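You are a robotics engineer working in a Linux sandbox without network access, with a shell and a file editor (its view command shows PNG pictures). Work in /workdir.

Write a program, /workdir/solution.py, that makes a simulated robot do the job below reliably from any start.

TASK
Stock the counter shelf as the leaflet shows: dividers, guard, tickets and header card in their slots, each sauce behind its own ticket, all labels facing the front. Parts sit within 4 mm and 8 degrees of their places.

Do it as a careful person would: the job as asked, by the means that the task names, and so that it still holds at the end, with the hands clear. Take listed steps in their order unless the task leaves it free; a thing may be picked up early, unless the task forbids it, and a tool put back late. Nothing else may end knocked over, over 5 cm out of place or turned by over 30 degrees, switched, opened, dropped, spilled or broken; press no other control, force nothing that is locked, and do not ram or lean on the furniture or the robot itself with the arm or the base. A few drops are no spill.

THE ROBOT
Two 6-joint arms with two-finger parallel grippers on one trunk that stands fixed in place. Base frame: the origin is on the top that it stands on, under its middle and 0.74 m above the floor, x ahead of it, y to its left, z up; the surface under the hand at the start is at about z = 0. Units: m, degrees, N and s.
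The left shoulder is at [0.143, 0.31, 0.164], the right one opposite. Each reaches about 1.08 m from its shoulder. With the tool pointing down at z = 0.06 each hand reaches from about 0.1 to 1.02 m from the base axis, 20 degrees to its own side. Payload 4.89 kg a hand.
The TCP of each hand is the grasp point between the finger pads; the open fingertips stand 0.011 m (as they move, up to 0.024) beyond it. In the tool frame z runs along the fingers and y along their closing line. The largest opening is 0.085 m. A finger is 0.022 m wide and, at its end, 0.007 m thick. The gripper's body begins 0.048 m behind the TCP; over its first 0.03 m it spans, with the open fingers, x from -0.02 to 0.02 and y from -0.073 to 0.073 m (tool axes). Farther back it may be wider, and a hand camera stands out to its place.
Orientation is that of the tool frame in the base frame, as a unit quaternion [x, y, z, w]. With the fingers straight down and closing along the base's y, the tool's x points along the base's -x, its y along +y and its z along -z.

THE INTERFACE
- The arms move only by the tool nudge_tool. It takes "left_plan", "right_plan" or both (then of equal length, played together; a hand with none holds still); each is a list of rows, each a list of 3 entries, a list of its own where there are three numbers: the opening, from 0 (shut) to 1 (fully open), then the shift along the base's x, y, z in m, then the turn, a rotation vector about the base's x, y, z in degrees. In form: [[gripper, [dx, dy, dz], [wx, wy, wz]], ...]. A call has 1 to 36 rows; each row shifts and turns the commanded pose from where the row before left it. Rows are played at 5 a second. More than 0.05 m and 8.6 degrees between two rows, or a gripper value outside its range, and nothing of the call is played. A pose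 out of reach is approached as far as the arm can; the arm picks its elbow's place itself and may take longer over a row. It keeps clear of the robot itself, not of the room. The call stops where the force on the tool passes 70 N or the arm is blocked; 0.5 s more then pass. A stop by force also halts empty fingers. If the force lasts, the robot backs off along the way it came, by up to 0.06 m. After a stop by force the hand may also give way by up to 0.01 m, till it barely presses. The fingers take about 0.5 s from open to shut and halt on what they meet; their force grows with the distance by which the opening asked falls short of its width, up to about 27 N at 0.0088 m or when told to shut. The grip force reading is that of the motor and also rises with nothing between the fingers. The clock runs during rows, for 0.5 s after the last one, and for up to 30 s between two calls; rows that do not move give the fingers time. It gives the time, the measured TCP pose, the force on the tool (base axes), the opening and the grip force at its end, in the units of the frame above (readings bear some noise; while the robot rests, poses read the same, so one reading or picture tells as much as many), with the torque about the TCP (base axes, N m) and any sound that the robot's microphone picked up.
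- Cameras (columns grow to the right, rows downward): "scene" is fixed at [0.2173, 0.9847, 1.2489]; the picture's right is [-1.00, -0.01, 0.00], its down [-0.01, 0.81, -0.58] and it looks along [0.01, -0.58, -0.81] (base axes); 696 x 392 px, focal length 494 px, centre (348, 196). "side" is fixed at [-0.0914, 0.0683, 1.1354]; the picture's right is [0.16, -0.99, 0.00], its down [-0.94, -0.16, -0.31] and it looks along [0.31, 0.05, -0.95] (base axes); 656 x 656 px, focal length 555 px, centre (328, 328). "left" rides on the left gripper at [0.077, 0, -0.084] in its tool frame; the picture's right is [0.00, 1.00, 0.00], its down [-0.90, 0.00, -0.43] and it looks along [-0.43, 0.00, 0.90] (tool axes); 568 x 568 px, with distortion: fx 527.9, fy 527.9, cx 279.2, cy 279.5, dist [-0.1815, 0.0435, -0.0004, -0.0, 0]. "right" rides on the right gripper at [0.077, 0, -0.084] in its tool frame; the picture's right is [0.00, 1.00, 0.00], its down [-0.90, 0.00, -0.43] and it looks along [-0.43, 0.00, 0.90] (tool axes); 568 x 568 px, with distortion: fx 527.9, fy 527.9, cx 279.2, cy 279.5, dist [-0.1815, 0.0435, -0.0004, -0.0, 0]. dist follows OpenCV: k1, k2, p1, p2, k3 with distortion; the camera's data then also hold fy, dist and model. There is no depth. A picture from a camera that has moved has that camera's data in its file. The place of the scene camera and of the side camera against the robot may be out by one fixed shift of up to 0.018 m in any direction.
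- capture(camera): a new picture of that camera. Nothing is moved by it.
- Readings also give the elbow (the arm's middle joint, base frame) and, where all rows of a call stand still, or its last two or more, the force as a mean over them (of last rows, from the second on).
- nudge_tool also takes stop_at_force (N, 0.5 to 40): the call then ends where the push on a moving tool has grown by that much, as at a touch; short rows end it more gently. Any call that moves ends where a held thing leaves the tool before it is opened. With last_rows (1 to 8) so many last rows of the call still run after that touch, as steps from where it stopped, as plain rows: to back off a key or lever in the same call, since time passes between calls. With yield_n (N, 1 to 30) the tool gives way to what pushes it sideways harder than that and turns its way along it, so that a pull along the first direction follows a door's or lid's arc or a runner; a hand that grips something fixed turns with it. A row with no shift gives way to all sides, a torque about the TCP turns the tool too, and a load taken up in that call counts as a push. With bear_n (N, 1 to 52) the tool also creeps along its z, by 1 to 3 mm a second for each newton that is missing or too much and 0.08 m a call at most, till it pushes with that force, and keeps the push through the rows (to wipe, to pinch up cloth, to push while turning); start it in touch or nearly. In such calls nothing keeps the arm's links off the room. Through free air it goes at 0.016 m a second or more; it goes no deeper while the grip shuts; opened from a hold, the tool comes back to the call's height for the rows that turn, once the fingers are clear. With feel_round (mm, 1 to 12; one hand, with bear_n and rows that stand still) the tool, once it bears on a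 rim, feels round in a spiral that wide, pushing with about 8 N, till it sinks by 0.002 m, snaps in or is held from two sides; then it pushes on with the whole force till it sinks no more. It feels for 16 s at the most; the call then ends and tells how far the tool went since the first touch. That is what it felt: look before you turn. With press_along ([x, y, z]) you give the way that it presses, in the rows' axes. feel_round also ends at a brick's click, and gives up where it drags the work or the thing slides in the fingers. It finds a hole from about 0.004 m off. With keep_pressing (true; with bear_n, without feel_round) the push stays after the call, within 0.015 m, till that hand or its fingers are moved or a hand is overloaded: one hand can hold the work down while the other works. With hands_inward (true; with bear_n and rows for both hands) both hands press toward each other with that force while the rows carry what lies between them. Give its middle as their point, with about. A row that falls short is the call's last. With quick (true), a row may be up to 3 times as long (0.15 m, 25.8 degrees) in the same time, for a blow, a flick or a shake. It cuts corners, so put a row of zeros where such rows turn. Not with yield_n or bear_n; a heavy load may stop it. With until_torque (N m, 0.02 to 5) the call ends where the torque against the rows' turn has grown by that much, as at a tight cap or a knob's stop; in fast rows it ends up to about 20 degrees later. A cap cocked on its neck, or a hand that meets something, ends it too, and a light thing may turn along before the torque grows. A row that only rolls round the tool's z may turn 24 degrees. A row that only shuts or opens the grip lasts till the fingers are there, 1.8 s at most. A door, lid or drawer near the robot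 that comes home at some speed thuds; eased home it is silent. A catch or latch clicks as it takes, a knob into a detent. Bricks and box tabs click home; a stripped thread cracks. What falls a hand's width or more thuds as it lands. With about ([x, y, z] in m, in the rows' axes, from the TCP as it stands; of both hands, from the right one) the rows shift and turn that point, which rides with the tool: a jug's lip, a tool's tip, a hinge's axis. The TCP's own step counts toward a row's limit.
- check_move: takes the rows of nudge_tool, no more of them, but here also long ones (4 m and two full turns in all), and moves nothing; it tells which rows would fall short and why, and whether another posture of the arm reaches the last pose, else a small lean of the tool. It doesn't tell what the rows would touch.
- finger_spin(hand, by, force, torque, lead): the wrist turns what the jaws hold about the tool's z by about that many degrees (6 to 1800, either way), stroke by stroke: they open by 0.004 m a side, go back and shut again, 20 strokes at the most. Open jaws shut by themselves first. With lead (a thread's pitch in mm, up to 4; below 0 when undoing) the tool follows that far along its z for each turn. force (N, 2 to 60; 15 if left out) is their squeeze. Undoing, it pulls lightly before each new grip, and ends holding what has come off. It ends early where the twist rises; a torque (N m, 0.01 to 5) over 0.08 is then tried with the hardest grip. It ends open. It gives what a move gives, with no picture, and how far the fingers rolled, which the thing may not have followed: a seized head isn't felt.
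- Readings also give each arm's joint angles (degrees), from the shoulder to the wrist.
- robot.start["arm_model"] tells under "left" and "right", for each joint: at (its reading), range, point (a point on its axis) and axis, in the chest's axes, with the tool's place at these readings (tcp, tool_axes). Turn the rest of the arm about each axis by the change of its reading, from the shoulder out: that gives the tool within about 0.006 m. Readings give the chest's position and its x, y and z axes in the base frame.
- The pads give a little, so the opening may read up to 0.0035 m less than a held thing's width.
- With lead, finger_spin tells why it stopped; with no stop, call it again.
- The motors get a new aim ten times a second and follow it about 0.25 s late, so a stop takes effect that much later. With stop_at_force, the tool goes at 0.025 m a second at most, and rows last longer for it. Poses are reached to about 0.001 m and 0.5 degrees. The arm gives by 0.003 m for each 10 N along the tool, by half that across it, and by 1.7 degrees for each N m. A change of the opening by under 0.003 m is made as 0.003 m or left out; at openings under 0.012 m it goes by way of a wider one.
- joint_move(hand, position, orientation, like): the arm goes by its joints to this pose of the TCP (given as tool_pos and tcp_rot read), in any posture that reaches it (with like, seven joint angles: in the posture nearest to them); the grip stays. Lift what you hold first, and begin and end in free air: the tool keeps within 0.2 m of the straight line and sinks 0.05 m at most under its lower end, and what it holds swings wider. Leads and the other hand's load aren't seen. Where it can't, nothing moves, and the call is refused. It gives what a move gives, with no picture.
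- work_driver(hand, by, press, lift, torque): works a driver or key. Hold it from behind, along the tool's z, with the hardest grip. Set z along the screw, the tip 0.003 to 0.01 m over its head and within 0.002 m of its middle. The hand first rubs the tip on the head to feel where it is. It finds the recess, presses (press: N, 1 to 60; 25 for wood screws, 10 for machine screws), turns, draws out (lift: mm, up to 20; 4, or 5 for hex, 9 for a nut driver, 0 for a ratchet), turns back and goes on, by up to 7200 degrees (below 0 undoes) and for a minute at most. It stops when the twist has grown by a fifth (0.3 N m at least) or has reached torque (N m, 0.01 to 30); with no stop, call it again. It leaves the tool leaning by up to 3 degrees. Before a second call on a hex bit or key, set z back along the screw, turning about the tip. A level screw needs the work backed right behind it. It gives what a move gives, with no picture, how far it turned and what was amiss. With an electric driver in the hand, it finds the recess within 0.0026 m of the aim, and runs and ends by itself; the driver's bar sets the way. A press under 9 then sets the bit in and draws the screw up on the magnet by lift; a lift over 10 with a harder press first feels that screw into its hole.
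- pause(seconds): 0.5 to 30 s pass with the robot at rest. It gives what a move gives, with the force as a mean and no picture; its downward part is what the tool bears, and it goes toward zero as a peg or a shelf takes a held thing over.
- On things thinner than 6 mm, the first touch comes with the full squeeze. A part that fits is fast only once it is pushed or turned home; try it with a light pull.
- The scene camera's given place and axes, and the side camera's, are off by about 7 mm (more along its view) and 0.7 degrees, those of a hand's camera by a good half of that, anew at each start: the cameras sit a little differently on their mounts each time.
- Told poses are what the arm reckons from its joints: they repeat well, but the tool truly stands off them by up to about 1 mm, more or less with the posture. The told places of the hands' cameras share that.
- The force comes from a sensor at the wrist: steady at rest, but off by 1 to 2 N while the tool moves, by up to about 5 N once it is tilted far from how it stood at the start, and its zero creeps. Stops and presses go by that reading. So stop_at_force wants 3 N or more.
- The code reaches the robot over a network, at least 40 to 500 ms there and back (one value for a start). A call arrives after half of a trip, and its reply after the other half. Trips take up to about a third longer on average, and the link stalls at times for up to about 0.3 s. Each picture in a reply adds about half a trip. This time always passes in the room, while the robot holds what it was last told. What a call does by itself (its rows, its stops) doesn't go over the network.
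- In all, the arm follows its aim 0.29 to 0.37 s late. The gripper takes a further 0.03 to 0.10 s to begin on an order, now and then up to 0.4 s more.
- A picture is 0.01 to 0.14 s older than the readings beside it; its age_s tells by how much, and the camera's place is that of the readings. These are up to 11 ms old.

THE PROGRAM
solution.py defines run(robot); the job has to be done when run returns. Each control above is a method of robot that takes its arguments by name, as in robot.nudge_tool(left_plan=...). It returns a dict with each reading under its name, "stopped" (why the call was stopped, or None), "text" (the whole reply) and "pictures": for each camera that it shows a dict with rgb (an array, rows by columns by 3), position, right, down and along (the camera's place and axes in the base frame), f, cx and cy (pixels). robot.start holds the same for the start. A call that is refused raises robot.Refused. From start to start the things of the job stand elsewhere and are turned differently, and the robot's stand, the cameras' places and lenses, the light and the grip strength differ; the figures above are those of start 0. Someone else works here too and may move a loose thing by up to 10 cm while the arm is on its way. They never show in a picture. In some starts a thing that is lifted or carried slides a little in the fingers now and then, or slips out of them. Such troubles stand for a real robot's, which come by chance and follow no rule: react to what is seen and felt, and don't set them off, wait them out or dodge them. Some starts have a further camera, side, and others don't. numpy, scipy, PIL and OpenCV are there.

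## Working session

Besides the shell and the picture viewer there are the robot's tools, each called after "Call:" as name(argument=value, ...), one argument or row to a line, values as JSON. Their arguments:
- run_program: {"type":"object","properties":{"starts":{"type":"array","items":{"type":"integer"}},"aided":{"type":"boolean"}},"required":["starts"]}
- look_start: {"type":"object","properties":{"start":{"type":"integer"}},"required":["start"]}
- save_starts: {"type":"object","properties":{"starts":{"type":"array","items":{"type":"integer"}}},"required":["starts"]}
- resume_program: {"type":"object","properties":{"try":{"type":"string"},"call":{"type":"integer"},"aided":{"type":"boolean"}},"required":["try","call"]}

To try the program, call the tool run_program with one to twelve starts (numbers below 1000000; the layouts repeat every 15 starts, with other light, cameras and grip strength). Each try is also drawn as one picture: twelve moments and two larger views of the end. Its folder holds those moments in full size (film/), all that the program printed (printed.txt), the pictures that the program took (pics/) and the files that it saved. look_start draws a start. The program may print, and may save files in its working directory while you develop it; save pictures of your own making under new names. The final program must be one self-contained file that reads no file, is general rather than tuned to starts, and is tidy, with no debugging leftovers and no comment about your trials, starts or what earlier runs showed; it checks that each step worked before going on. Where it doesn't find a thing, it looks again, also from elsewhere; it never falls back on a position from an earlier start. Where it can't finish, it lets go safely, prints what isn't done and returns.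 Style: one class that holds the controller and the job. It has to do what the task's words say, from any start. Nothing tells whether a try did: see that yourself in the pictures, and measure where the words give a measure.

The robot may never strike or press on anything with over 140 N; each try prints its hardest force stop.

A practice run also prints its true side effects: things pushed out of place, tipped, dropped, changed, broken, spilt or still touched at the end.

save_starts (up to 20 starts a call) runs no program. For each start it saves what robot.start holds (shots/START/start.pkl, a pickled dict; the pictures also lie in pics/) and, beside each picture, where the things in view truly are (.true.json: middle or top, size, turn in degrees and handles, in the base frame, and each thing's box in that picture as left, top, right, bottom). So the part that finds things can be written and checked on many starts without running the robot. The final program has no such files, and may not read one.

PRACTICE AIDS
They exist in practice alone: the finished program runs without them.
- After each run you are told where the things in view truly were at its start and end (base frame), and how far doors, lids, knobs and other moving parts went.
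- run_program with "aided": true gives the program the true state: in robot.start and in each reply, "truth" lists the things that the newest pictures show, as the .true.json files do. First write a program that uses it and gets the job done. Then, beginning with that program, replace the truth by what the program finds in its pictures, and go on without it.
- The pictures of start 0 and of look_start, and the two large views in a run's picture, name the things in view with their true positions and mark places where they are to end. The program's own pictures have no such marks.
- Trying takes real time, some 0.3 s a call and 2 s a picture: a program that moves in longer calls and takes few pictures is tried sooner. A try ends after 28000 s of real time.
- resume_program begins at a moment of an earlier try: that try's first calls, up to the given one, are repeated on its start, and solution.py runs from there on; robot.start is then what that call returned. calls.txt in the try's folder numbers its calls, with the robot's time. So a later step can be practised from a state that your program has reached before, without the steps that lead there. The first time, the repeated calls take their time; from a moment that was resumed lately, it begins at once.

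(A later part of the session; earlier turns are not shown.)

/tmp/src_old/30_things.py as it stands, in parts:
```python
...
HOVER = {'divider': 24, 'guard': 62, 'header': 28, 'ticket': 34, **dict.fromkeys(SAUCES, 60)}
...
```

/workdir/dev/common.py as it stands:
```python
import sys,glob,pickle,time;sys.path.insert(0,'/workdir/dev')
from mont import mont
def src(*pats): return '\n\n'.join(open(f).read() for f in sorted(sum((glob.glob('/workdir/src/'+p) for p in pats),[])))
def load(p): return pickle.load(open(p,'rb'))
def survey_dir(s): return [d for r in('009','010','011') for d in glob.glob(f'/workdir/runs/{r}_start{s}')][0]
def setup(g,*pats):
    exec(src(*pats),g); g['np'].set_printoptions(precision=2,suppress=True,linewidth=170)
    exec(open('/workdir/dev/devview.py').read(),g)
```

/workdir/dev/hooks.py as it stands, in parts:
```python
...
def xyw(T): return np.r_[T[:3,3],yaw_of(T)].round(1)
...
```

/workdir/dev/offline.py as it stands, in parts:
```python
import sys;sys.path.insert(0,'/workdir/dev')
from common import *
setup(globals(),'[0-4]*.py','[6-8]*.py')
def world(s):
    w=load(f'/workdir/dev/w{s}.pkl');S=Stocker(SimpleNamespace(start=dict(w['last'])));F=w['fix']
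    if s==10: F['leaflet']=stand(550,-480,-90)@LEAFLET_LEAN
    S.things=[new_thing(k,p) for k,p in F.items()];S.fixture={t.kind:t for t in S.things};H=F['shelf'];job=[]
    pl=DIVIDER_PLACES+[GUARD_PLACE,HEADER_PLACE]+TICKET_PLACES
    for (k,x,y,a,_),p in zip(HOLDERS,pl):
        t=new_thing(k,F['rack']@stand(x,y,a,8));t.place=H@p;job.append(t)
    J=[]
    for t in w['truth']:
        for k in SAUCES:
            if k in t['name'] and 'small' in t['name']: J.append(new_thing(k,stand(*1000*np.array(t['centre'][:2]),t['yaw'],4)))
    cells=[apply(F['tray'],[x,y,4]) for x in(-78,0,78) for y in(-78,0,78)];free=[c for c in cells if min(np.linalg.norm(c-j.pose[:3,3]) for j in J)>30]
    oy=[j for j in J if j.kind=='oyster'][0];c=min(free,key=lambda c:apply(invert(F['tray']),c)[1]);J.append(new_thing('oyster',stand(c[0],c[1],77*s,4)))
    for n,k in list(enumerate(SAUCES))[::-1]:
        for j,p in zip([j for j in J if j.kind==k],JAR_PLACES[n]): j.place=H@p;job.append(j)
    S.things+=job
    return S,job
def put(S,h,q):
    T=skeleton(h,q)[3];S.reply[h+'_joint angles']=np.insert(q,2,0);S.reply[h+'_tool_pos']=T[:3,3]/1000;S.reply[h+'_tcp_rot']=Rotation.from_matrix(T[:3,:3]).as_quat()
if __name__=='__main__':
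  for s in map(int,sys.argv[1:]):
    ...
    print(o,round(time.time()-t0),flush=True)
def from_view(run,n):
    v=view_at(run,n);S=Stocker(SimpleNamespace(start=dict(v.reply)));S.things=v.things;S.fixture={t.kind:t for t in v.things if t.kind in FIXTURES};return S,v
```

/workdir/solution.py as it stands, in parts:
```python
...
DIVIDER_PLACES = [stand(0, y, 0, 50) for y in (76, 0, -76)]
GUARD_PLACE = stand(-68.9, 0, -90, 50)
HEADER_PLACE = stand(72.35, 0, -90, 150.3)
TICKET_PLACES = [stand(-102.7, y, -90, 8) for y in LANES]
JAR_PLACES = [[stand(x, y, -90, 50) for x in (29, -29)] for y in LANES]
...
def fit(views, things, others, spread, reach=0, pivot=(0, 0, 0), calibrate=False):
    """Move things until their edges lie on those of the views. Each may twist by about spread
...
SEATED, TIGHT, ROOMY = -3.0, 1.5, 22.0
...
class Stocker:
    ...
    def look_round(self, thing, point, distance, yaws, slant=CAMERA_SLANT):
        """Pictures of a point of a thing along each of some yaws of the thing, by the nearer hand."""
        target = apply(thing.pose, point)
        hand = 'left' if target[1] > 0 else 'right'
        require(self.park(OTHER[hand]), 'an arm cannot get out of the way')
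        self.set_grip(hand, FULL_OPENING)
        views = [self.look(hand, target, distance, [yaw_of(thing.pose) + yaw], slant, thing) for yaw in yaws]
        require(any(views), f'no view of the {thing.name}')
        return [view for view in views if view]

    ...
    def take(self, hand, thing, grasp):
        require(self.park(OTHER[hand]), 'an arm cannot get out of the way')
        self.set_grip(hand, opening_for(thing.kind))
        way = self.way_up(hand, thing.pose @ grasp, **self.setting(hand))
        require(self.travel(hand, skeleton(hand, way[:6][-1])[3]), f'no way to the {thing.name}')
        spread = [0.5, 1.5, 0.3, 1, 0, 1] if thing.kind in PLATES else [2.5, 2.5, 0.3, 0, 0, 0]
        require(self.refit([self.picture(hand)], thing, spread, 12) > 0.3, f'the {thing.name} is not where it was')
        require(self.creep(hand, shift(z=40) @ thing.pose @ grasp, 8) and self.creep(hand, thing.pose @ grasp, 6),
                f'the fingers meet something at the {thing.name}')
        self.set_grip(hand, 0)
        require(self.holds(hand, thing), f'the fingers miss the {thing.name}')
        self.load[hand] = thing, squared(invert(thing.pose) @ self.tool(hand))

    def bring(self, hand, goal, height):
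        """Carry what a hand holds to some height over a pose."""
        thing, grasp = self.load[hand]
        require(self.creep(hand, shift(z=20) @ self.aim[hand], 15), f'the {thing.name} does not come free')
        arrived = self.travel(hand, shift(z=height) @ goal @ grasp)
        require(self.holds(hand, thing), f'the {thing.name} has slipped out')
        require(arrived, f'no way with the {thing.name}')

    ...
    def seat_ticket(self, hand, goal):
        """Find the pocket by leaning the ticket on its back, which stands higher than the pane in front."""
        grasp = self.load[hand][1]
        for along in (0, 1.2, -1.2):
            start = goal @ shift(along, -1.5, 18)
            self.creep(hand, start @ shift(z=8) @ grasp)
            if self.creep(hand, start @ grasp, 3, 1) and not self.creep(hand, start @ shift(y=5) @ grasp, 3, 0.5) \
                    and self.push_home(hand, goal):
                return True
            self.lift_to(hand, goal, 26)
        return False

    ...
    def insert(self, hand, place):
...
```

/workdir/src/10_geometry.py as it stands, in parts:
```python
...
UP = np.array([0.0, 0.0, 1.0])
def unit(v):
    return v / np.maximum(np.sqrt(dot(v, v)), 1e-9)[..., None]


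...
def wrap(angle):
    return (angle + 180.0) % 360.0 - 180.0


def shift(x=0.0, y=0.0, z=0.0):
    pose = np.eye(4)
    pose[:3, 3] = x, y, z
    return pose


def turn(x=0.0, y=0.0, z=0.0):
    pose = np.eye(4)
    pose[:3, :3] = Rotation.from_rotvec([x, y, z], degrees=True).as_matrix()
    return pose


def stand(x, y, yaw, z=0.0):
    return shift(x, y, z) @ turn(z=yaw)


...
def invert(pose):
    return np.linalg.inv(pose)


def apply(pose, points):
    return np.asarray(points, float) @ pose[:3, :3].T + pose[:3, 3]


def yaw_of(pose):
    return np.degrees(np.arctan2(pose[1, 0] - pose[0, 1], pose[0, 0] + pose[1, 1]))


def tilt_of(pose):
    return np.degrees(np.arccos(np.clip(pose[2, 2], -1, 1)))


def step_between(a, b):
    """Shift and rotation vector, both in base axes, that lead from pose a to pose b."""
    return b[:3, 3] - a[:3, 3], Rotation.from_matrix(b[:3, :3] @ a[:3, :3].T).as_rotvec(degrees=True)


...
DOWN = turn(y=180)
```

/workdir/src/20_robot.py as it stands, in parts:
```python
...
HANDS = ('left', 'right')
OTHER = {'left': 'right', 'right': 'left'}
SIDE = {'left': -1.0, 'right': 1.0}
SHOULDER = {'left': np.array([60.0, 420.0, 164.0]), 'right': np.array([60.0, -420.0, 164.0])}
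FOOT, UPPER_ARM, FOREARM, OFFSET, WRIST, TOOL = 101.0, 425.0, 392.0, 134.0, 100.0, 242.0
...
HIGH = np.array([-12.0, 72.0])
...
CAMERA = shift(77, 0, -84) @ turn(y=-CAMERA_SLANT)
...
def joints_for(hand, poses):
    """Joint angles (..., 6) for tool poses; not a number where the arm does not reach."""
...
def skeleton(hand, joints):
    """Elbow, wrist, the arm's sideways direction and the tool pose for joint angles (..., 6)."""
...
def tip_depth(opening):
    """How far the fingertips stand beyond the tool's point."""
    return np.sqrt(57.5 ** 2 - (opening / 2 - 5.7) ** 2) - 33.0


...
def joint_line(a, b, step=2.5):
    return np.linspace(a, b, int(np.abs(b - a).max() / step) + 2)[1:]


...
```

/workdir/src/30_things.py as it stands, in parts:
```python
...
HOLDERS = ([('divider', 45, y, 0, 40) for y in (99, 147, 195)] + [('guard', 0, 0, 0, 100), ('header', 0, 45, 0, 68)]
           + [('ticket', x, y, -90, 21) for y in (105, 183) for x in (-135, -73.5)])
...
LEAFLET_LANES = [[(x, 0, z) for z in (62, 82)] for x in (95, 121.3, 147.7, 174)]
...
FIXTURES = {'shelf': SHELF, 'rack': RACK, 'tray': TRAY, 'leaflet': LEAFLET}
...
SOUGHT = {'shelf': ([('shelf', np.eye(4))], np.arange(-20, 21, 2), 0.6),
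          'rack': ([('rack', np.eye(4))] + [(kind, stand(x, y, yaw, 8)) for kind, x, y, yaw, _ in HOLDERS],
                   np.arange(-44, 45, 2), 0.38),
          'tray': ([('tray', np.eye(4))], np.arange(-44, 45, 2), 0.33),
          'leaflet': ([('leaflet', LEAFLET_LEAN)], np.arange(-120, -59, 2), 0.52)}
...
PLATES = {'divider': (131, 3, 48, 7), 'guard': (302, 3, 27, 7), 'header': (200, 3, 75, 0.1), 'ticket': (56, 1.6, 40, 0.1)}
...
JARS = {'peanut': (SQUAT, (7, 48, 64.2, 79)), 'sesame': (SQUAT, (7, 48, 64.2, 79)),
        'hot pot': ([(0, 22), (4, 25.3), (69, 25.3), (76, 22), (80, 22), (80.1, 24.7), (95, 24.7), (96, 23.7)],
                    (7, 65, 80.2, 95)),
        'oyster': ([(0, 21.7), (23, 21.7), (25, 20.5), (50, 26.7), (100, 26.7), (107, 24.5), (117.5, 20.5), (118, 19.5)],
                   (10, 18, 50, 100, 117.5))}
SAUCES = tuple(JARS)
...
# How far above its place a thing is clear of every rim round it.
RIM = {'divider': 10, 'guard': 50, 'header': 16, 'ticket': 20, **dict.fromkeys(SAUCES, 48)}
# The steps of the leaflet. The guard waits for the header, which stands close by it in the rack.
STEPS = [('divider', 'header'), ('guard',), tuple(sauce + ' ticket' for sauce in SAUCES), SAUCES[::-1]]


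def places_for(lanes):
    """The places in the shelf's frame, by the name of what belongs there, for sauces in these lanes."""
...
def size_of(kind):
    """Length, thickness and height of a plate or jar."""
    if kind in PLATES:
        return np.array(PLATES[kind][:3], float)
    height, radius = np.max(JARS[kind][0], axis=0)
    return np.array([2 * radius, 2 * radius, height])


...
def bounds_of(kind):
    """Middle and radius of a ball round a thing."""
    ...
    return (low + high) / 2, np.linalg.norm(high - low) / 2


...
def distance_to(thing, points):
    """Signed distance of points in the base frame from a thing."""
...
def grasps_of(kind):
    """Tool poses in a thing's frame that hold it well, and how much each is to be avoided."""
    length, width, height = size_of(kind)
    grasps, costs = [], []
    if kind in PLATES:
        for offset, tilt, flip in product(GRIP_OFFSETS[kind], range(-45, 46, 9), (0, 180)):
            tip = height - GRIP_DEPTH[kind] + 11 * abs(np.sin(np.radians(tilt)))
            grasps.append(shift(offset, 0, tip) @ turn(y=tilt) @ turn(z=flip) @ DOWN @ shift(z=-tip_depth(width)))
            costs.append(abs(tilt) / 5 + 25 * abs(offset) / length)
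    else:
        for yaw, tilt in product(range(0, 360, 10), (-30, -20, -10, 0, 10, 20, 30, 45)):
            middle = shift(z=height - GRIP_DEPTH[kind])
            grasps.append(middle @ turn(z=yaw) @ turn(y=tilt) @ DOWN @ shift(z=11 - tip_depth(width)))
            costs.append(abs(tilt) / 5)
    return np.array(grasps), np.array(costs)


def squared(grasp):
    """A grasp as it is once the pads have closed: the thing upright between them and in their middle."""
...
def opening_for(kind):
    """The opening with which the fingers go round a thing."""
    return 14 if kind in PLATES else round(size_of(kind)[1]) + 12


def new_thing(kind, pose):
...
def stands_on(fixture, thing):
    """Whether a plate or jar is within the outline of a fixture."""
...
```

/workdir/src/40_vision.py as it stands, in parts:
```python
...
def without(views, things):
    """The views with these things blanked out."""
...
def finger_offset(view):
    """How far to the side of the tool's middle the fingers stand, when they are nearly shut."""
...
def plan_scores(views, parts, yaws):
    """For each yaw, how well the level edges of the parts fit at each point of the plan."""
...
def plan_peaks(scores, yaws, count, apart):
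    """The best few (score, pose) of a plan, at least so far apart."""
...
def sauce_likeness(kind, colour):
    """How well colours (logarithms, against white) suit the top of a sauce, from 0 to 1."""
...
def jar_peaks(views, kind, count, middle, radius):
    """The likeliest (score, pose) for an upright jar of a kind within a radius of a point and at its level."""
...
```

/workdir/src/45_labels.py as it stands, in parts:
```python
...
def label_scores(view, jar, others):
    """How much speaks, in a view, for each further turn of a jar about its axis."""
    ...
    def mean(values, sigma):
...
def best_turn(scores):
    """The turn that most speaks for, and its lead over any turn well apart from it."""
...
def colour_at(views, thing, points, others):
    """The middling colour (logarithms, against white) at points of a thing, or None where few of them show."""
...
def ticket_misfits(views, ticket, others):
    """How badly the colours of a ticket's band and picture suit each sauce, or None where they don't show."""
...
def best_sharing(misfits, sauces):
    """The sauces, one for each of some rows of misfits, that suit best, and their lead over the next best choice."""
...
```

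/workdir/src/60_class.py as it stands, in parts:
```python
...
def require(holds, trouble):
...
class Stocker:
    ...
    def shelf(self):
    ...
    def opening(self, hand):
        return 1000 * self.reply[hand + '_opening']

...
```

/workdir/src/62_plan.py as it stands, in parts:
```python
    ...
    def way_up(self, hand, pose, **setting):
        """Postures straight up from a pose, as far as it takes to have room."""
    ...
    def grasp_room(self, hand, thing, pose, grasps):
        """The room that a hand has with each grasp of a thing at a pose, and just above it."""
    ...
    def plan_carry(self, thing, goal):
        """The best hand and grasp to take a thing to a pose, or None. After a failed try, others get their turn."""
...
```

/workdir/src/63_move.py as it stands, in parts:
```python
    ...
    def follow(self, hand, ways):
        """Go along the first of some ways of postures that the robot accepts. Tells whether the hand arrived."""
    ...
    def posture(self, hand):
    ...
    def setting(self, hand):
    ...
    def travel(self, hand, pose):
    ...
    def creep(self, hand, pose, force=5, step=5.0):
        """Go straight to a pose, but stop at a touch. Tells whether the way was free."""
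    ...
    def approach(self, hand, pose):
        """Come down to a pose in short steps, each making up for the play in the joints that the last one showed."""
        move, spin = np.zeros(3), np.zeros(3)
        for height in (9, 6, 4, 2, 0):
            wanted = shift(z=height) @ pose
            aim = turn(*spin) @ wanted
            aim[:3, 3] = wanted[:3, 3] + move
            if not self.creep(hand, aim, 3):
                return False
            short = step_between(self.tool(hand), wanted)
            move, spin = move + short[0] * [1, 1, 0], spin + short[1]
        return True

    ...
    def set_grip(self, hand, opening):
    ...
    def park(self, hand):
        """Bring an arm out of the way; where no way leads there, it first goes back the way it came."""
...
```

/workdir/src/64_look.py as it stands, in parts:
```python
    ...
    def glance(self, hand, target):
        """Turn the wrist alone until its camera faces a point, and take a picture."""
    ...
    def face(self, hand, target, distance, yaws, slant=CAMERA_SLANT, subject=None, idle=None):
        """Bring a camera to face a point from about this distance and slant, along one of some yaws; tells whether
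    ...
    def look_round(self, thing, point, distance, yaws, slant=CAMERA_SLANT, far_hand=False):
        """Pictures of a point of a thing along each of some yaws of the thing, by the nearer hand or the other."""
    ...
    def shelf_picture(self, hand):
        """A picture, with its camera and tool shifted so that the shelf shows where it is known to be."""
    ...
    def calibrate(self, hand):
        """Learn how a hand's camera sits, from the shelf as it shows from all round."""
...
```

```bash
cd /workdir; cat > src/65_survey.py <<'E'
    # ---- taking stock of the counter

    def riders(self, fixture):
        return [thing for thing in self.things if stands_on(fixture, thing)]

    def move_with_riders(self, fixture, pose):
        move = pose @ invert(fixture.pose)
        for thing in self.riders(fixture) + [fixture]:
            thing.pose = move @ thing.pose

    def find_fixture(self, kind, views):
        parts, yaws, least = SOUGHT[kind]
        others = [fixture for fixture in self.fixture.values() if fixture.kind != kind]
        scores = plan_scores(without(views, others), parts, yaws)
        for score, pose in plan_peaks(scores, yaws, 4, 60):
            thing = new_thing(kind, pose @ parts[0][1])
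            if kind == 'shelf':
                for mount in self.mount.values():
                    mount[:] = 0
                (count, match), = fit(views, [thing], [], [4, 4, 0.3, 0, 0, 1], 12, calibrate=True)
            else:
                (count, match), = fit(views, [thing], others, [8, 8, 0, 0, 0, 2], 16)
            if score > 0.8 * scores.max() and count > 300 and match > least:
                return thing
        return None

    def find_jars(self, views, kind, count, middle, radius):
        """Up to so many upright jars of a kind within a radius of a point, at its level."""
        found = []
        for score, pose in jar_peaks(views, kind, count + 2, middle, radius):
            jar = new_thing(kind, pose)
            if middle[2] < 10:
                jar.pose[2, 3] = 4 * stands_on(self.fixture['tray'], jar)
            if score > 0.05 and all(distance_to(other, pose[:3, 3] + 20 * UP) > 12 for other in self.things if other.kind in JARS):
                found.append((score, self.refit(views, jar, [5, 5, 0, 0, 0, 0], 10), jar))
        return [jar for score, match, jar in sorted(found, key=lambda one: -one[0] * one[1]) if match > 0.42][:count]

    def find_sauces(self, views):
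        """Find anew the sauces that are not on the shelf yet, on the tray or near it. Tells whether all are there."""
        self.things = [thing for thing in self.things if thing.kind not in JARS or stands_on(self.shelf, thing)]
        views = without(views, [self.shelf, self.fixture['leaflet']])
        for kind in SAUCES:
            for radius in (150, 300):
                if self.missing(kind):
                    self.things += self.find_jars(views, kind, self.missing(kind), apply(self.fixture['tray'].pose, 4 * UP), radius)
        return not any(map(self.missing, SAUCES))

    def missing(self, name):
        return len(self.places[name]) - sum(thing.name == name for thing in self.things)

    def survey(self):
        """Find everything from high above. The shoulders keep still until it is known what stands round them."""
        def rise(lean, elbow):
            for hand in HANDS:
                now = self.posture(hand)
                self.follow(hand, [np.r_[[now], joint_line(now, np.r_[now[0], lean, elbow, lean + elbow, 90, now[5]])]])

        def seek(what, finder):
            for lean, elbow, x in ((-4, 50, 400), (-20, 85, 200), (5, 45, 600), (None, None, None)):
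                found = finder()
                if found:
                    return found
                require(x, f'cannot find the {what}')
                rise(lean, elbow)
                views.extend(self.glance(hand, np.array([x, y, 40])) for hand in HANDS for y in (-350, 0, 350))

        rise(*HIGH)
        views = [self.glance(hand, np.array([x, SIDE[hand] * y, 40])) for hand in HANDS
                 for x, y in ((290, 400), (290, 130), (290, -140), (290, -420), (560, -330))]
        for kind in FIXTURES:
            self.fixture[kind] = seek(kind, lambda: self.find_fixture(kind, views))
            self.things.append(self.fixture[kind])
        self.things += [new_thing(kind, self.fixture['rack'].pose @ pose) for kind, pose in SOUGHT['rack'][0][1:]]
        seek('sauces', lambda: self.find_sauces(views))

    def read_leaflet(self):
        """Learn from the leaflet's view from above which sauce belongs in which lane."""
        leaflet = self.fixture['leaflet']
        for distance, yaw, far_hand in ((260, 90, False), (340, 120, False), (340, 60, True)):
            views = self.look_round(leaflet, [135, 0, 75], distance, [yaw], 45, far_hand)
            self.refit(views, leaflet, [6, 1, 2, 0.5, 0, 1.5], 25)
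            colours = [colour_at(views, leaflet, [(x + a, y, z + b) for x, y, z in lane for a, b in product((-4, 0, 4), repeat=2)],
                                 self.things) for lane in LEAFLET_LANES]
            if all(colour is not None for colour in colours):
                lanes, lead = best_sharing([{sauce: -sauce_likeness(sauce, colour) for sauce in SAUCES} for colour in colours], SAUCES)
                if lead > 0.8:
                    self.places = places_for(lanes)
                    return
        raise RuntimeError('cannot read the leaflet')

    def review(self, kind, yaws):
        """Close pictures from round the rack or the tray, by which it is found anew."""
        fixture = self.fixture[kind]
        for distance, far_hand in ((330, False), (480, False), (400, True), (330, False)):
            views = self.look_round(fixture, bounds_of(kind)[0] + 25 * UP, distance, yaws, 28, far_hand)
            found = views and self.find_fixture(kind, views)
            if found:
                moved = np.linalg.norm((found.pose - fixture.pose)[:3, 3])
                self.move_with_riders(fixture, found.pose)
                if moved < 30:
                    return views
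        raise RuntimeError(f'cannot find the {kind} again')

    def review_rack(self):
        """Measure the rack and the plates in it."""
        views, rack = self.review('rack', (-90, 0, 90, 180)), self.fixture['rack']
        plates = [thing for thing in self.riders(rack) if thing.kind in PLATES]
        return [plate for plate in plates if self.refit(views, plate, [3, 1, 0.3, 1, 0, 1]) < 0.5]

    def read_tickets(self):
        """Tell by their colours which sauce each ticket is for."""
        tickets, views = [thing for thing in self.things if thing.kind == 'ticket'], []
        middle = apply(invert(self.fixture['rack'].pose), np.mean([ticket.pose[:3, 3] for ticket in tickets], 0)) + 25 * UP
        for yaw, far_hand in ((0, False), (0, True), (35, False), (-35, False), (-35, True)):
            views += self.look_round(self.fixture['rack'], middle, 250, [yaw], 45, far_hand)
            for ticket in tickets:
                self.refit(views[-1:], ticket, [1.5, 0.5, 0.5, 0.5, 0, 0.5])
            misfits = [ticket_misfits(views, ticket, self.things) for ticket in tickets]
            if all(misfits):
                sauces, lead = best_sharing(misfits, SAUCES)
                if lead > 0.03:
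                    for ticket, sauce in zip(tickets, sauces):
                        ticket.name = sauce + ' ticket'
                    return
        raise RuntimeError('cannot read the tickets')

    def read_label(self, jar, views):
        """Turn a jar, as it is known, to where its label shows. Gives how sure that is."""
        angle, lead = best_turn(sum(label_scores(view, jar, self.things) for view in views))
        jar.pose = jar.pose @ turn(z=angle)
        return lead

    def review_tray(self):
        """Find the sauces on the tray and which way their labels face."""
        views = self.review('tray', (-135, -45, 45, 135))
        if not self.find_sauces(views):
            views += self.look_round(self.fixture['tray'], 40 * UP, 480, (-90, 0, 90, 180))
            self.find_sauces(views)
        jars = [thing for thing in self.things if thing.kind in JARS and not stands_on(self.shelf, thing)]
        for jar in jars:
            self.refit(views, jar, [3, 3, 0, 0, 0, 0])
        if min([self.read_label(jar, views) for jar in jars], default=9) < 4:
            views += self.look_round(self.fixture['tray'], 40 * UP, 300, (-90, 0, 90, 180), 40)
            for jar in jars:
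                self.read_label(jar, views)
E
cat > src/70_carry.py <<'E'
    # ---- taking and placing one thing

    def holds(self, hand, thing):
        return abs(self.opening(hand) - size_of(thing.kind)[1]) < (1.2 if thing.kind in PLATES else 5)

    def grip_on(self, hand, thing, grasp):
        """Come over a thing, check where it is, and shut the fingers on it."""
        self.park(OTHER[hand])
        self.rise(hand)
        self.set_grip(hand, opening_for(thing.kind))
        way = self.way_up(hand, thing.pose @ grasp, **self.setting(hand))
        require(self.travel(hand, skeleton(hand, way[:6][-1])[3]), f'no way to the {thing.name}')
        views, rack = [self.picture(hand)], self.fixture['rack']
        if thing is rack or stands_on(rack, thing):
            known = rack.pose
            require(self.refit(views, rack, [2, 2, 0, 0, 0, 0.5], 12) > 0.3, 'the rack is not where it was')
            seen, rack.pose = rack.pose, known
            self.move_with_riders(rack, seen)
        if thing is not rack:
            spread = [0.5, 1.5, 0.3, 1, 0, 1] if thing.kind in PLATES else [2.5, 2.5, 0.3, 0, 0, 0]
            require(self.refit(views, thing, spread, 12) > 0.35, f'the {thing.name} is not where it was')
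        require(self.creep(hand, shift(z=40) @ thing.pose @ grasp, 8) and self.creep(hand, thing.pose @ grasp, 6),
                f'the fingers meet something at the {thing.name}')
        self.set_grip(hand, 0)

    def take(self, hand, thing, grasp):
        self.grip_on(hand, thing, grasp)
        require(self.holds(hand, thing), f'the fingers miss the {thing.name}')
        thing.source = thing.pose, self.aim[hand]
        self.load[hand] = thing, squared(invert(thing.pose) @ self.tool(hand))
        require(self.creep(hand, shift(z=20) @ self.aim[hand], 15), f'the {thing.name} does not come free')

    def let_go(self, hand):
        thing, self.load[hand] = self.load[hand][0], None
        self.set_grip(hand, opening_for(thing.kind))

    def put_back(self, hand):
        """Stand the held thing where it was taken from; if no way leads there, on what is below it."""
        thing = self.load[hand][0]
        home, tool = thing.source
        above = self.travel(hand, shift(z=25) @ tool) and self.approach(hand, shift(z=14) @ tool)
        self.creep(hand, shift(z=-4) @ tool if above else shift(z=-thing.pose[2, 3]) @ self.aim[hand], 4, 2)
        self.let_go(hand)
        if above:
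            thing.pose = home

    def sight(self, hand):
        """Measure how the held thing sits in the fingers: from above, and from the side with the other hand's camera."""
        thing, grasp = self.load[hand]
        own, side = self.shelf_picture(hand), self.shelf_picture(OTHER[hand])
        if thing.kind in PLATES:
            thing.pose = own.tool @ shift(y=finger_offset(own)) @ invert(squared(grasp))
            match = self.refit([side], thing, [4, 0, 4, 0, 4, 0], 40, (grasp[0, 3], 0, size_of(thing.kind)[2]))
        else:
            thing.pose = own.tool @ invert(grasp)
            self.refit([own], thing, [2, 2, 4, 1.5, 1.5, 0], 40, (0, 0, grasp[2, 3]))
            match = self.refit([side], thing, [1, 1, 1, 1.5, 1.5, 0], 12, (0, 0, grasp[2, 3]))
            self.read_label(thing, [own, side])
        require(match > 0.3, f'cannot make out the {thing.name}')
        self.load[hand] = thing, invert(thing.pose) @ self.tool(hand)

    def height(self, hand, goal):
        """How far the held thing is above a pose."""
        return (self.load[hand][0].pose - goal)[2, 3]

    def push_home(self, hand, goal):
        """Lower the held thing till it bears, more firmly once it is in its slot. Tells whether it is down."""
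        slot = SLOT.get(self.load[hand][0].kind, 0)
        for _ in range(4):
            height = self.height(hand, goal)
            free = self.creep(hand, shift(z=-6 - height) @ self.aim[hand], 3 if height > slot - 3 else 8, 1.5)
            if free or self.height(hand, goal) > height - 0.5 or self.height(hand, goal) < 1.5:
                break
        return not free and self.height(hand, goal) < 3.5

    def seat_plate(self, hand, goal):
        """Slot a plate in, feeling for the slot if it meets the rim; a divider is then slid to the back wall."""
        plate, grasp = self.load[hand]
        entry = goal @ shift(x=-3) if plate.kind == 'divider' else goal
        if not self.approach(hand, shift(z=RIM[plate.kind] + 3) @ entry @ grasp):
            return False
        for feel in (True, True, False):
            if self.push_home(hand, goal):
                if plate.kind == 'divider':
                    self.creep(hand, shift(*9 * goal[:3, 0] + 0.5 * UP) @ self.aim[hand], 5, 1)
                return True
            if not feel or self.height(hand, goal) > SLOT[plate.kind] + 4:
                return False
            self.play(hand, [self.aim[hand]], rest=1, bear_n=6, feel_round=3, press_along=[0, 0, -1])
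            self.aim[hand] = self.tool(hand)

    def seat_ticket(self, hand, goal):
        """Find the pocket by leaning the ticket on its back, which stands higher than the pane in front."""
        back, grasp = goal[:3, 1], self.load[hand][1]
        if not (self.approach(hand, goal @ shift(0, -1.2, RIM['ticket'] + 3) @ grasp)
                and self.creep(hand, shift(z=SLOT['ticket'] + 1.7 - self.height(hand, goal)) @ self.aim[hand], 3, 1)):
            return False
        if self.creep(hand, shift(*4.5 * back) @ self.aim[hand], 3, 0.5):
            return False
        self.play(hand, [shift(*-0.7 * back) @ self.aim[hand]])
        return self.push_home(hand, goal)

    def seat_jar(self, hand, goal):
        jar, grasp = self.load[hand]
        astray = wrap(yaw_of(jar.pose) - yaw_of(goal))
        goal = goal @ turn(z=astray) if abs(astray) > 15 else goal
        return (self.creep(hand, shift(z=RIM[jar.kind] + 10) @ goal @ grasp) and self.approach(hand, shift(z=14) @ goal @ grasp)
                and self.push_home(hand, goal))

    def check_place(self, thing, views, goal):
        """Measure a thing that was let go at a pose, and note whether it is as it should be. Tells whether it shows."""
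        if thing.kind in PLATES:
            thing.pose = goal
            match = self.refit(views, thing, [2, 0.3, 2, 1, 1.5, 0.2], 15)
        else:
            thing.pose = stand(*thing.pose[:2, 3], yaw_of(thing.pose), goal[2, 3])
            match, stood = self.refit(views, thing, [2, 2, 0, 0, 0, 0], 15), thing.pose
            if self.read_label(thing, views) < 3:
                thing.pose = stood
        errors = [step_between(self.shelf.pose @ place, thing.pose) for place in self.places[thing.name]]
        thing.done = match > 0.5 and any(np.linalg.norm(move) < 3.2 and np.linalg.norm(spin) < 6 for move, spin in errors)
        return match > 0.5

    def deliver(self, plan):
        """Take a thing to its place while the other hand watches."""
        thing, hand, goal, watcher = plan.thing, plan.hand, plan.goal, OTHER[plan.hand]
        hover = shift(z=RIM[thing.kind] + HOVER) @ (goal @ shift(x=-7) if thing.kind == 'divider' else goal)
        seat = self.seat_jar if thing.kind in JARS else self.seat_ticket if thing.kind == 'ticket' else self.seat_plate
        self.take(hand, thing, plan.grasp)
        require(self.travel(hand, hover @ self.load[hand][1]), f'no way with the {thing.name}')
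        faces = [yaw_of(goal) + 90] + [yaw_of(goal) - 90] * (thing.kind in ('divider', 'guard', 'header'))
        require(self.face(watcher, thing.pose[:3, 3] + 15 * UP, 230 + 0.6 * size_of(thing.kind)[0], faces, 55, thing,
                          joints_for(hand, goal @ self.load[hand][1])), f'no view of the {thing.name}')
        for along in (0, 0.9, -0.9, 0, 1.8, -1.8, None):
            require(along is not None, f'the {thing.name} does not go into its place')
            self.sight(hand)
            if seat(hand, goal @ shift(x=along)):
                break
            self.creep(hand, shift(z=-self.height(hand, hover)) @ self.aim[hand], 15)
        self.let_go(hand)
        require(self.check_place(thing, [self.shelf_picture(watcher)], goal), f'the {thing.name} does not show in its place')
        self.park(watcher)
        self.rise(hand)
E
cat > src/80_job.py <<'E'
    # ---- the job

    def goals_for(self, thing):
        """The poses in which a thing may be put next: at the place where it stands, else at a free one."""
        def stands_at(other, pose):
            return np.linalg.norm((other.pose - pose)[:3, 3]) < 22

        places = [self.shelf.pose @ place for place in self.places[thing.name]]
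        free = [pose for pose in places if not any(stands_at(other, pose) for other in self.things if other is not thing)]
        return [pose for pose in free if stands_at(thing, pose)] or (free[:1] if thing.kind in JARS else free)

    def next_plan(self, things):
        """A plan for the first of some things that has one. A jar may first be stood in its place turned another way."""
        for angle in (0, 60, -60, 120, -120):
            for thing in things:
                for goal in self.goals_for(thing) if thing.kind in JARS or angle == 0 else ():
                    plan = self.plan_carry(thing, goal @ turn(z=angle))
                    if plan:
                        return plan
        return None

    def rack_moves(self):
        """Poses of the rack, the nearest first, that are clear of all else and not far from where it stood at first."""
        rack = self.fixture['rack']
        middle = bounds_of('rack')[0] * [1, 1, 0]
        outline = np.array([(x, y, 4) for x in np.linspace(-153, 153, 21) for y in np.linspace(-22, 217, 17)])
        feet = [(SHOULDER[hand][:2], FOOT - 10) for hand in HANDS] + [(np.zeros(2), 60)]
        others = [thing for thing in self.things if thing is not rack and not stands_on(rack, thing)]

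        def room(pose):
            points = apply(pose, outline)
            return min([distance_to(thing, points).min() for thing in others]
                       + [np.linalg.norm(points[:, :2] - foot, axis=1).min() - radius for foot, radius in feet])

        least = min(room(rack.pose), 6)
        for way, angle, heading in product((12, 20, 28, 36), (0, 8, -8), range(0, 360, 30)):
            pose = shift(*apply(turn(z=heading), [way, 0, 0])) @ rack.pose @ shift(*middle) @ turn(z=angle) @ shift(*-middle)
            if room(pose) >= least and np.linalg.norm(apply(pose - self.rack_home, [middle, 0 * middle]), axis=1).max() < 42:
                yield pose

    def slide_rack(self, plates):
        """Slide the rack a little, by the ribs of an emptied holder, to where a hand gets at these plates."""
        rack, (grasps, costs) = self.fixture['rack'], grasps_of('rack')
        start, best = rack.pose, None
        before = {hand: self.grasp_room(hand, rack, start, grasps) for hand in HANDS}
        for pose in list(self.rack_moves()):
            self.move_with_riders(rack, pose)
            rooms = [max(self.grasp_room(hand, plate, plate.pose, grasps_of(plate.kind)[0]).max() for hand in HANDS) for plate in plates]
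            gain = np.clip(np.array(rooms) - TIGHT, 0, 6) ** 0.5
            if gain.sum() > (best[0] + 0.1 if best else 0):
                for hand in HANDS:
                    room = np.minimum(before[hand], self.grasp_room(hand, rack, pose, grasps))
                    if room.max() > TIGHT:
                        best = gain.sum(), pose, hand, grasps[np.argmin(np.where(room > TIGHT, costs + 30 / room, np.inf))]
            self.move_with_riders(rack, start)
        require(best, f'no hand gets at the {plates[0].name}')
        _, pose, hand, grasp = best
        self.grip_on(hand, rack, grasp)
        self.creep(hand, pose @ invert(start) @ self.aim[hand], 20, 2)
        self.move_with_riders(rack, self.tool(hand) @ invert(grasp) if self.opening(hand) > 8 else rack.pose)
        self.move_with_riders(rack, stand(*rack.pose[:2, 3], yaw_of(rack.pose)))
        self.set_grip(hand, opening_for('rack'))
        self.review_rack()

    def withdraw(self):
        """Put down whatever is held and bring both arms out of the way."""
        for hand in sorted(HANDS, key=lambda hand: -self.tool(hand)[2, 3] + 1000 * bool(self.load[hand])):
            if self.load[hand]:
                self.put_back(hand)
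            if self.grip[hand] == 0:
                self.set_grip(hand, round(self.opening(hand)) + 12)
            self.rise(hand)
            self.park(hand)

    def recover(self, thing):
        """After a mishap with a thing, find out where it and its fellows are."""
        self.withdraw()
        if stands_on(self.shelf, thing):
            point = apply(invert(self.shelf.pose), thing.pose[:3, 3])
            views = self.look_round(self.shelf, point, 300, (-45, 0, 45), 45)
            if any(self.check_place(thing, views, goal) for goal in self.goals_for(thing)):
                return
        thing.pose = getattr(thing, 'source', [thing.pose])[0]
        if thing.kind in JARS:
            self.review_tray()
        else:
            lost = self.review_rack()
            require(not lost, f'cannot find the {thing.name}')

    def complete(self, names):
        """Put everything of these names in its place."""
        for _ in range(len(names) + 12):
            for name in names:
                require(not self.missing(name), f'cannot find the {name}')
            things = [thing for name in names for thing in self.things if thing.name == name and not thing.done]
            if not things:
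                return
            plan = self.next_plan([thing for thing in things if thing.tries < 5])
            try:
                if plan:
                    plan.thing.tries += 1
                    self.deliver(plan)
                    continue
            except RuntimeError as trouble:
                print(f'Trying again: {trouble}.')
                self.recover(plan.thing)
                continue
            plates = [thing for thing in things if stands_on(self.fixture['rack'], thing) and thing.tries < 5]
            require(plates, f'cannot get the {things[0].name} into its place')
            self.slide_rack(plates)
        raise RuntimeError('too many mishaps')

    def work(self):
        try:
            self.survey()
            self.rack_home = self.fixture['rack'].pose
            for hand in HANDS:
                self.calibrate(hand)
            self.read_leaflet()
            self.review_rack()
            self.read_tickets()
            for names in STEPS:
                if names[0] in JARS:
                    self.review_tray()
                self.complete(names)
        except RuntimeError as trouble:
            print(f'Giving up: {trouble}.')
        self.withdraw()
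        left = [name for name, places in self.places.items() if sum(t.name == name and t.done for t in self.things) < len(places)]
        print('Not done: ' + ', '.join(left) if left else 'The shelf is stocked.')
E
cat > src/90_run.py <<'E'
def run(robot):
    Stocker(robot).work()
E
python3 - <<'E'
import os;os.chdir('/workdir')
def sub(p,a,b):
    s=open(p).read();assert a in s,(p,a);open(p,'w').write(s.replace(a,b))
p='src/30_things.py'
sub(p,"""RIM = {'divider': 10, 'guard': 50, 'header': 16, 'ticket': 20, **dict.fromkeys(SAUCES, 48)}
""","""RIM = {'divider': 10, 'guard': 50, 'header': 16, 'ticket': 20, **dict.fromkeys(SAUCES, 48)}
# How deep a plate sits in its slot.
SLOT = {'divider': 10, 'guard': 10, 'header': 16, 'ticket': 16}
""")
sub(p,"""    length, width, height = size_of(kind)
    grasps, costs = [], []
""","""    if kind == 'rack':
        grasps = [stand(x, y, yaw, 10.5) @ shift(x=share * (half - 14)) @ turn(z=flip) @ DOWN @ shift(z=-tip_depth(12))
                  for _, x, y, yaw, half in HOLDERS[:5] for share in (-1, -0.5, 0, 0.5, 1) for flip in (0, 180)]
        return np.array(grasps), np.linalg.norm(np.array(grasps)[:, :3, 3] - bounds_of(kind)[0], axis=1) / 30
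    length, width, height = size_of(kind)
    grasps, costs = [], []
""")
sub(p,"    return 14 if kind in PLATES else round","    return 14 if kind in PLATES else 25 if kind == 'rack' else round")
sub('src/63_move.py',"if not self.creep(hand, aim, 3):","if not self.creep(hand, aim, 4):")
E
cat > dev/mock.py <<'E'
# planning-only run of the whole job on a layout
import sys;sys.path.insert(0,'/workdir/dev')
from offline import *
class Fake:
    def check_move(s,**k):
        (n,r),=k.items();assert 1<=len(r)<=36;return {'text':'ok'}
class M(Stocker):
    worst=99;rowsn=0
    def play(s,hand,poses,rest=2,**o):
        s.rowsn+=len(poses)+rest+3
        for a,b in zip([s.aim[hand],*poses],poses):
            m,w=step_between(a,b);assert np.linalg.norm(m)<50 and np.linalg.norm(w)<8.6,(m,w)
        q=joints_for(hand,np.array(poses));assert np.isfinite(q).all()
        s.aim[hand]=poses[-1];put(s,hand,q[-1]);s.reply[hand+'_opening']=max(s.grip[hand],s.w.get(hand,0))/1000
        if s.load[hand]: s.load[hand][0].pose=poses[-1]@invert(s.load[hand][1])
        return True
    def grip_on(s,hand,t,g):
        Stocker.grip_on(s,hand,t,g);s.reply[hand+'_opening']=(12 if t.kind=='rack' else size_of(t.kind)[1])/1000
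    def holds(s,h,t): return True
    def picture(s,hand): s.rowsn+=3;return SimpleNamespace(tool=s.tool(hand),camera=s.tool(hand)@CAMERA)
    def refit(s,*a): return 1
    def sight(s,hand):
        e=(s.tool(OTHER[hand])@CAMERA);t=s.load[hand][0];d=apply(invert(t.pose),e[:3,3]);s.o+=f'({np.linalg.norm(d):.0f},{np.degrees(np.arccos(unit(d)[2])):.0f},{np.degrees(np.arctan2(d[0],abs(d[1]))):.0f}) '
    def seat_plate(s,hand,goal): return s.creep(hand,goal@s.load[hand][1])
    seat_ticket=seat_jar=seat_plate
    def read_label(s,*a): return 9
    def find_fixture(s,k,v): return s.fixture[k]
    def review_tray(s): s.o+=f'tray{len(s.review("tray",(-135,-45,45,135)))} '
    def deliver(s,p): s.o+=f'{p.thing.name[:3]}:{p.hand[0]}{180-tilt_of(p.grasp):.0f}';Stocker.deliver(s,p)
    def slide_rack(s,p):
        a=s.fixture['rack'].pose;Stocker.slide_rack(s,p);s.o+=f'SLIDE{(xyw(s.fixture["rack"].pose)-xyw(a))[[0,1,3]]} '
for n in map(int,sys.argv[1:]):
    S,job=world(n);S.__class__=M;S.w={};S.o=f'{n}: ';S.robot=Fake();t0=time.time()
    for t,k in zip(job[5:9],SAUCES): t.name=k+' ticket'
    S.rack_home=S.fixture['rack'].pose
    try:
        for h in HANDS:
            S.park(OTHER[h]);S.o+=str(sum(S.face(h,apply(S.shelf.pose,[-15,y,60]),d,[a],subject=S.shelf) for y,d,a in((0,340,135),(60,215,75),(0,300,0),(-60,215,-75),(0,340,-135))))
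        S.o+=' L%d '%len(S.look_round(S.fixture['leaflet'],[135,0,75],260,[90],45));S.o+='R%d '%len(S.review('rack',(-90,0,90,180)))
        for far in(0,1):
            for v in S.look_round(S.fixture['rack'],[-104,144,33],250,[0],45,bool(far)): S.o+=f'T{apply(invert(S.fixture["rack"].pose),v.camera[:3,3]).round()-[-104,144,0]} '
        for names in STEPS:
            if names[0] in JARS: S.review_tray()
            S.complete(names)
        S.withdraw()
    except RuntimeError as e: S.o+=f'!!{e}'
    print(S.o.replace('. ',' '),round(time.time()-t0),'s cpu',S.rowsn//5,'s',flush=True)
E
(python3 dev/mock.py 0 1 2 3 4 5 6 7 > /tmp/o1 2>&1 &) ; timeout 560 python3 dev/mock.py 8 9 10 11 12 13 14 > /tmp/o2 2>&1; sleep 15; cat /tmp/o1 /tmp/o2
```

```text
Traceback (most recent call last):
  File "/workdir/dev/mock.py", line 33, in <module>
    S,job=world(n);S.__class__=M;S.w={};S.o=f'{n}: ';S.robot=Fake();t0=time.time()
          ~~~~~^^^
  File "/workdir/dev/offline.py", line 8, in world
    pl=DIVIDER_PLACES+[GUARD_PLACE,HEADER_PLACE]+TICKET_PLACES
       ^^^^^^^^^^^^^^
NameError: name 'DIVIDER_PLACES' is not defined
Traceback (most recent call last):
  File "/workdir/dev/mock.py", line 33, in <module>
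    S,job=world(n);S.__class__=M;S.w={};S.o=f'{n}: ';S.robot=Fake();t0=time.time()
          ~~~~~^^^
  File "/workdir/dev/offline.py", line 8, in world
    pl=DIVIDER_PLACES+[GUARD_PLACE,HEADER_PLACE]+TICKET_PLACES
       ^^^^^^^^^^^^^^
NameError: name 'DIVIDER_PLACES' is not defined
```

```bash
cd /workdir; python3 - <<'E'
s=open('dev/offline.py').read()
s=s.replace("def world(s):","_P=places_for(SAUCES);DIVIDER_PLACES=_P['divider'];GUARD_PLACE=_P['guard'][0];HEADER_PLACE=_P['header'][0];TICKET_PLACES=[_P[k+' ticket'][0] for k in SAUCES];JAR_PLACES=[_P[k] for k in SAUCES]\ndef world(s):")
a=s.index("if __name__=='__main__'");b=s.index("def from_view");s=s[:a]+s[b:]
open('dev/offline.py','w').write(s)
E
(python3 dev/mock.py 0 1 2 3 4 5 6 7 > /tmp/o1 2>&1 &) ; timeout 560 python3 dev/mock.py 8 9 10 11 12 13 14 > /tmp/o2 2>&1; sleep 25; cat /tmp/o1 /tmp/o2
```

```text
0: 55 L1 R4 T[-177    0  210.] T[-177    0  210.] div:r0(317,53,15) div:r0(317,53,0) div:r0(317,53,0) hea:r9(359,53,-0) gua:l0(420,53,-0) pea:r9(270,62,-0) ses:l0(272,52,45) hot:r0(272,52,-0) oys:r0(272,52,-30) tray4 oys:l0(271,52,15) oys:l0(269,62,15) hot:r0(269,52,-0) hot:l0(334,53,15) ses:l0(270,52,30) ses:l0(335,53,-0) pea:l0(270,52,45) pea:l0(335,53,15)  22 s cpu 1054 s
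Trying again: the left arm cannot get out of the way.
1: 55 L1 R4 T[-88 153 210.] T[-139   37  238.] div:r0(317,53,0) div:r0(317,53,0) div:r0(317,53,0) hea:r0(359,53,0) gua:r0(420,53,0) pea:l9(272,52,30) ses:l0(272,52,15) hot:l0(272,52,15) oys:r9(272,52,-30) !!the left arm cannot get out of the way 9 s cpu 562 s
2: 55 L1 R4 T[-177    0  210.] T[-171  -46  210.] div:r0(317,53,15) div:r0(317,53,0) div:r0(317,53,0) hea:l0(359,53,-0) gua:l0(420,53,-0) pea:r9(272,52,-0) ses:l0(272,52,45) hot:r0(272,52,-0) oys:r0(338,53,-30) tray4 oys:l0(271,52,15) oys:l0(269,62,15) hot:r10(267,62,-0) hot:l0(334,53,15) ses:l0(270,52,30) ses:l0(335,53,-0) pea:l0(270,52,45) pea:l0(335,53,15)  14 s cpu 1070 s
3: 55 L1 R4 T[-177    0  210.] T[-177    0  210.] div:r0(317,53,0) div:r0(317,53,0) div:r0(317,53,0) hea:r0(359,53,-0) gua:r0(420,53,-0) pea:r0(272,52,-0) ses:r0(272,52,-0) hot:r0(272,52,-0) oys:r0(272,52,-15) tray4 oys:l0(271,52,15) oys:l0(269,62,-0) hot:l10(334,53,15) hot:l0(269,52,15) ses:l0(268,62,-0) ses:l0(268,62,-0) pea:l0(268,62,15) pea:l0(268,62,15)  13 s cpu 976 s
4: 55 L1 R4 T[-177    0  210.] T[-177    0  210.] div:r0(317,53,-0) div:r0(317,53,-0) div:r0(317,53,-0) hea:r0(359,53,-0) gua:r0(420,53,-0) pea:l0(338,53,60) ses:r0(272,52,-0) hot:r0(272,52,-15) oys:r0(272,52,-30) tray4 oys:l0(271,52,-0) oys:l0(336,53,-0) hot:l10(334,53,15) hot:l0(269,52,15) ses:l0(268,62,-0) ses:l0(335,53,15) pea:l0(270,52,30) pea:l0(335,53,30)  13 s cpu 1017 s
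5: 55 L1 R4 T[  0 177 210.] T[-102  -27  260.] div:r0(317,53,-0) div:r0(317,53,-0) div:r0(317,53,-0) hea:r0(359,53,-0) gua:r0(420,53,-0) pea:l0(272,52,15) ses:r9(272,52,-15) oys:l0(272,52,-0) SLIDE[0 0 0.] SLIDE[0 0 0.] SLIDE[0 0 0.] SLIDE[0 0 0.] SLIDE[0 0 0.] SLIDE[0 0 0.] SLIDE[0 0 0.] SLIDE[0 0 0.] SLIDE[0 0 0.] SLIDE[0 0 0.] SLIDE[0 0 0.] SLIDE[0 0 0.] SLIDE[0 0 0.] !!too many mishaps 45 s cpu 1277 s
6: 55 L1 R4 T[-191  110  254.] T[-106    0  260.] div:r0(317,53,-0) div:r0(317,53,-0) div:r0(317,53,-0) hea:r0(359,53,0) gua:r0(420,53,0) ses:l0(338,53,30) hot:l0(272,52,0) oys:l0(272,52,0) SLIDE[0 0 0.] SLIDE[0 0 0.] SLIDE[0 0 0.] SLIDE[0 0 0.] SLIDE[0 0 0.] SLIDE[0 0 0.] SLIDE[0 0 0.] SLIDE[0 0 0.] SLIDE[0 0 0.] SLIDE[0 0 0.] SLIDE[0 0 0.] SLIDE[0 0 0.] SLIDE[0 0 0.] !!too many mishaps 42 s cpu 1240 s
8: 55 L1 R4 T[-125  125  210.] T[-143    0  238.] div:r0(317,53,0) div:r0(317,53,0) div:r0(317,53,0) hea:r0(359,53,-0) gua:r0(420,53,-0) pea:l9(272,52,15) ses:l0(338,53,30) hot:l0(272,52,-0) oys:r0(272,52,-30) tray4 oys:l0(271,52,-0) oys:l0(269,62,-0) hot:l10(334,53,-0) hot:l0(269,52,-0) ses:r0(270,52,-15) ses:l0(268,62,-0) pea:r0(270,52,-15) pea:l0(268,62,-0)  16 s cpu 1030 s
9: 55 L1 R4 T[-125  125  210.] T[-106    0  260.] div:r0(317,53,-0) div:r0(317,53,-0) div:r0(317,53,-0) hea:r0(359,53,0) gua:r0(420,53,0) pea:l9(272,52,15) ses:l0(272,52,15) hot:l0(272,52,0) oys:r9(272,52,-45) tray4 oys:l0(271,52,0) oys:l0(271,52,0) hot:l10(269,52,15) hot:l0(267,62,0) ses:r0(270,52,-15) ses:l0(268,62,0) pea:l0(268,62,0) pea:l0(270,52,15)  16 s cpu 1025 s
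10: 55 L1 R4 T[-88 153 210.] T[-139   37  238.] div:r0(317,53,-0) div:r0(317,53,-0) div:r0(317,53,-0) hea:r0(359,53,0) gua:r0(420,53,0) pea:l9(272,52,15) ses:l0(272,52,0) hot:l0(272,52,0) oys:r9(338,53,-45) tray4 oys:l0(271,52,0) oys:l0(271,52,0) hot:l10(334,53,0) hot:l0(267,62,0) ses:r0(268,62,0) ses:l0(268,62,0) pea:l0(270,52,15) pea:l10(270,52,0)  14 s cpu 1019 s
11: 55 L1 R4 T[-143    0  238.] T[-177    0  210.] div:r0(317,53,-0) div:r0(317,53,-0) div:r0(317,53,-0) hea:r0(359,53,0) gua:r0(420,53,0) pea:l0(338,53,45) ses:r0(272,52,0) hot:r0(272,52,-15) oys:r0(272,52,-30) tray4 oys:l0(271,52,0) oys:l0(269,62,0) hot:l10(334,53,15) hot:l0(267,62,0) ses:r0(270,52,-15) ses:l0(268,62,0) pea:l0(270,52,30) pea:l0(268,62,0)  13 s cpu 990 s
Trying again: the left arm cannot get out of the way.
12: 55 L1 R4 T[-171   46  210.] T[-177    0  210.] div:r0(317,53,0) div:r0(317,53,0) div:r0(317,53,0) hea:r0(359,53,0) gua:r0(420,53,0) pea:l0(338,53,30) ses:r9(272,52,-15) hot:r9(272,52,-30) !!the left arm cannot get out of the way 6 s cpu 514 s
13: 55 L1 R4 T[  0 177 210.] T[-91  53 260.] div:r0(317,53,-0) div:r0(317,53,-0) div:r0(317,53,-0) hea:r0(359,53,0) gua:r0(420,53,0) ses:l0(272,52,0) oys:l0(272,52,0) SLIDE[0 0 0.] SLIDE[0 0 0.] SLIDE[0 0 0.] SLIDE[0 0 0.] SLIDE[0 0 0.] SLIDE[0 0 0.] SLIDE[0 0 0.] SLIDE[0 0 0.] SLIDE[0 0 0.] SLIDE[0 0 0.] SLIDE[0 0 0.] SLIDE[0 0 0.] SLIDE[0 0 0.] SLIDE[0 0 0.] !!too many mishaps 66 s cpu 1300 s
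14: 55 L1 R4 T[-88 153 210.] T[-171   46  210.] div:r0(317,53,-0) div:r0(317,53,-0) div:r0(317,53,-0) hea:r9(359,53,-0) gua:l0(420,53,-0) pea:l0(272,52,45) ses:r0(272,52,-0) hot:l0(272,52,15) oys:r0(272,52,-15) tray4 oys:l0(271,52,15) oys:l0(269,62,-0) hot:l10(334,53,15) hot:l0(269,52,15) ses:l0(268,62,-0) ses:l0(268,62,-0) pea:l0(268,62,15) pea:l0(268,62,15)  12 s cpu 1063 s
```

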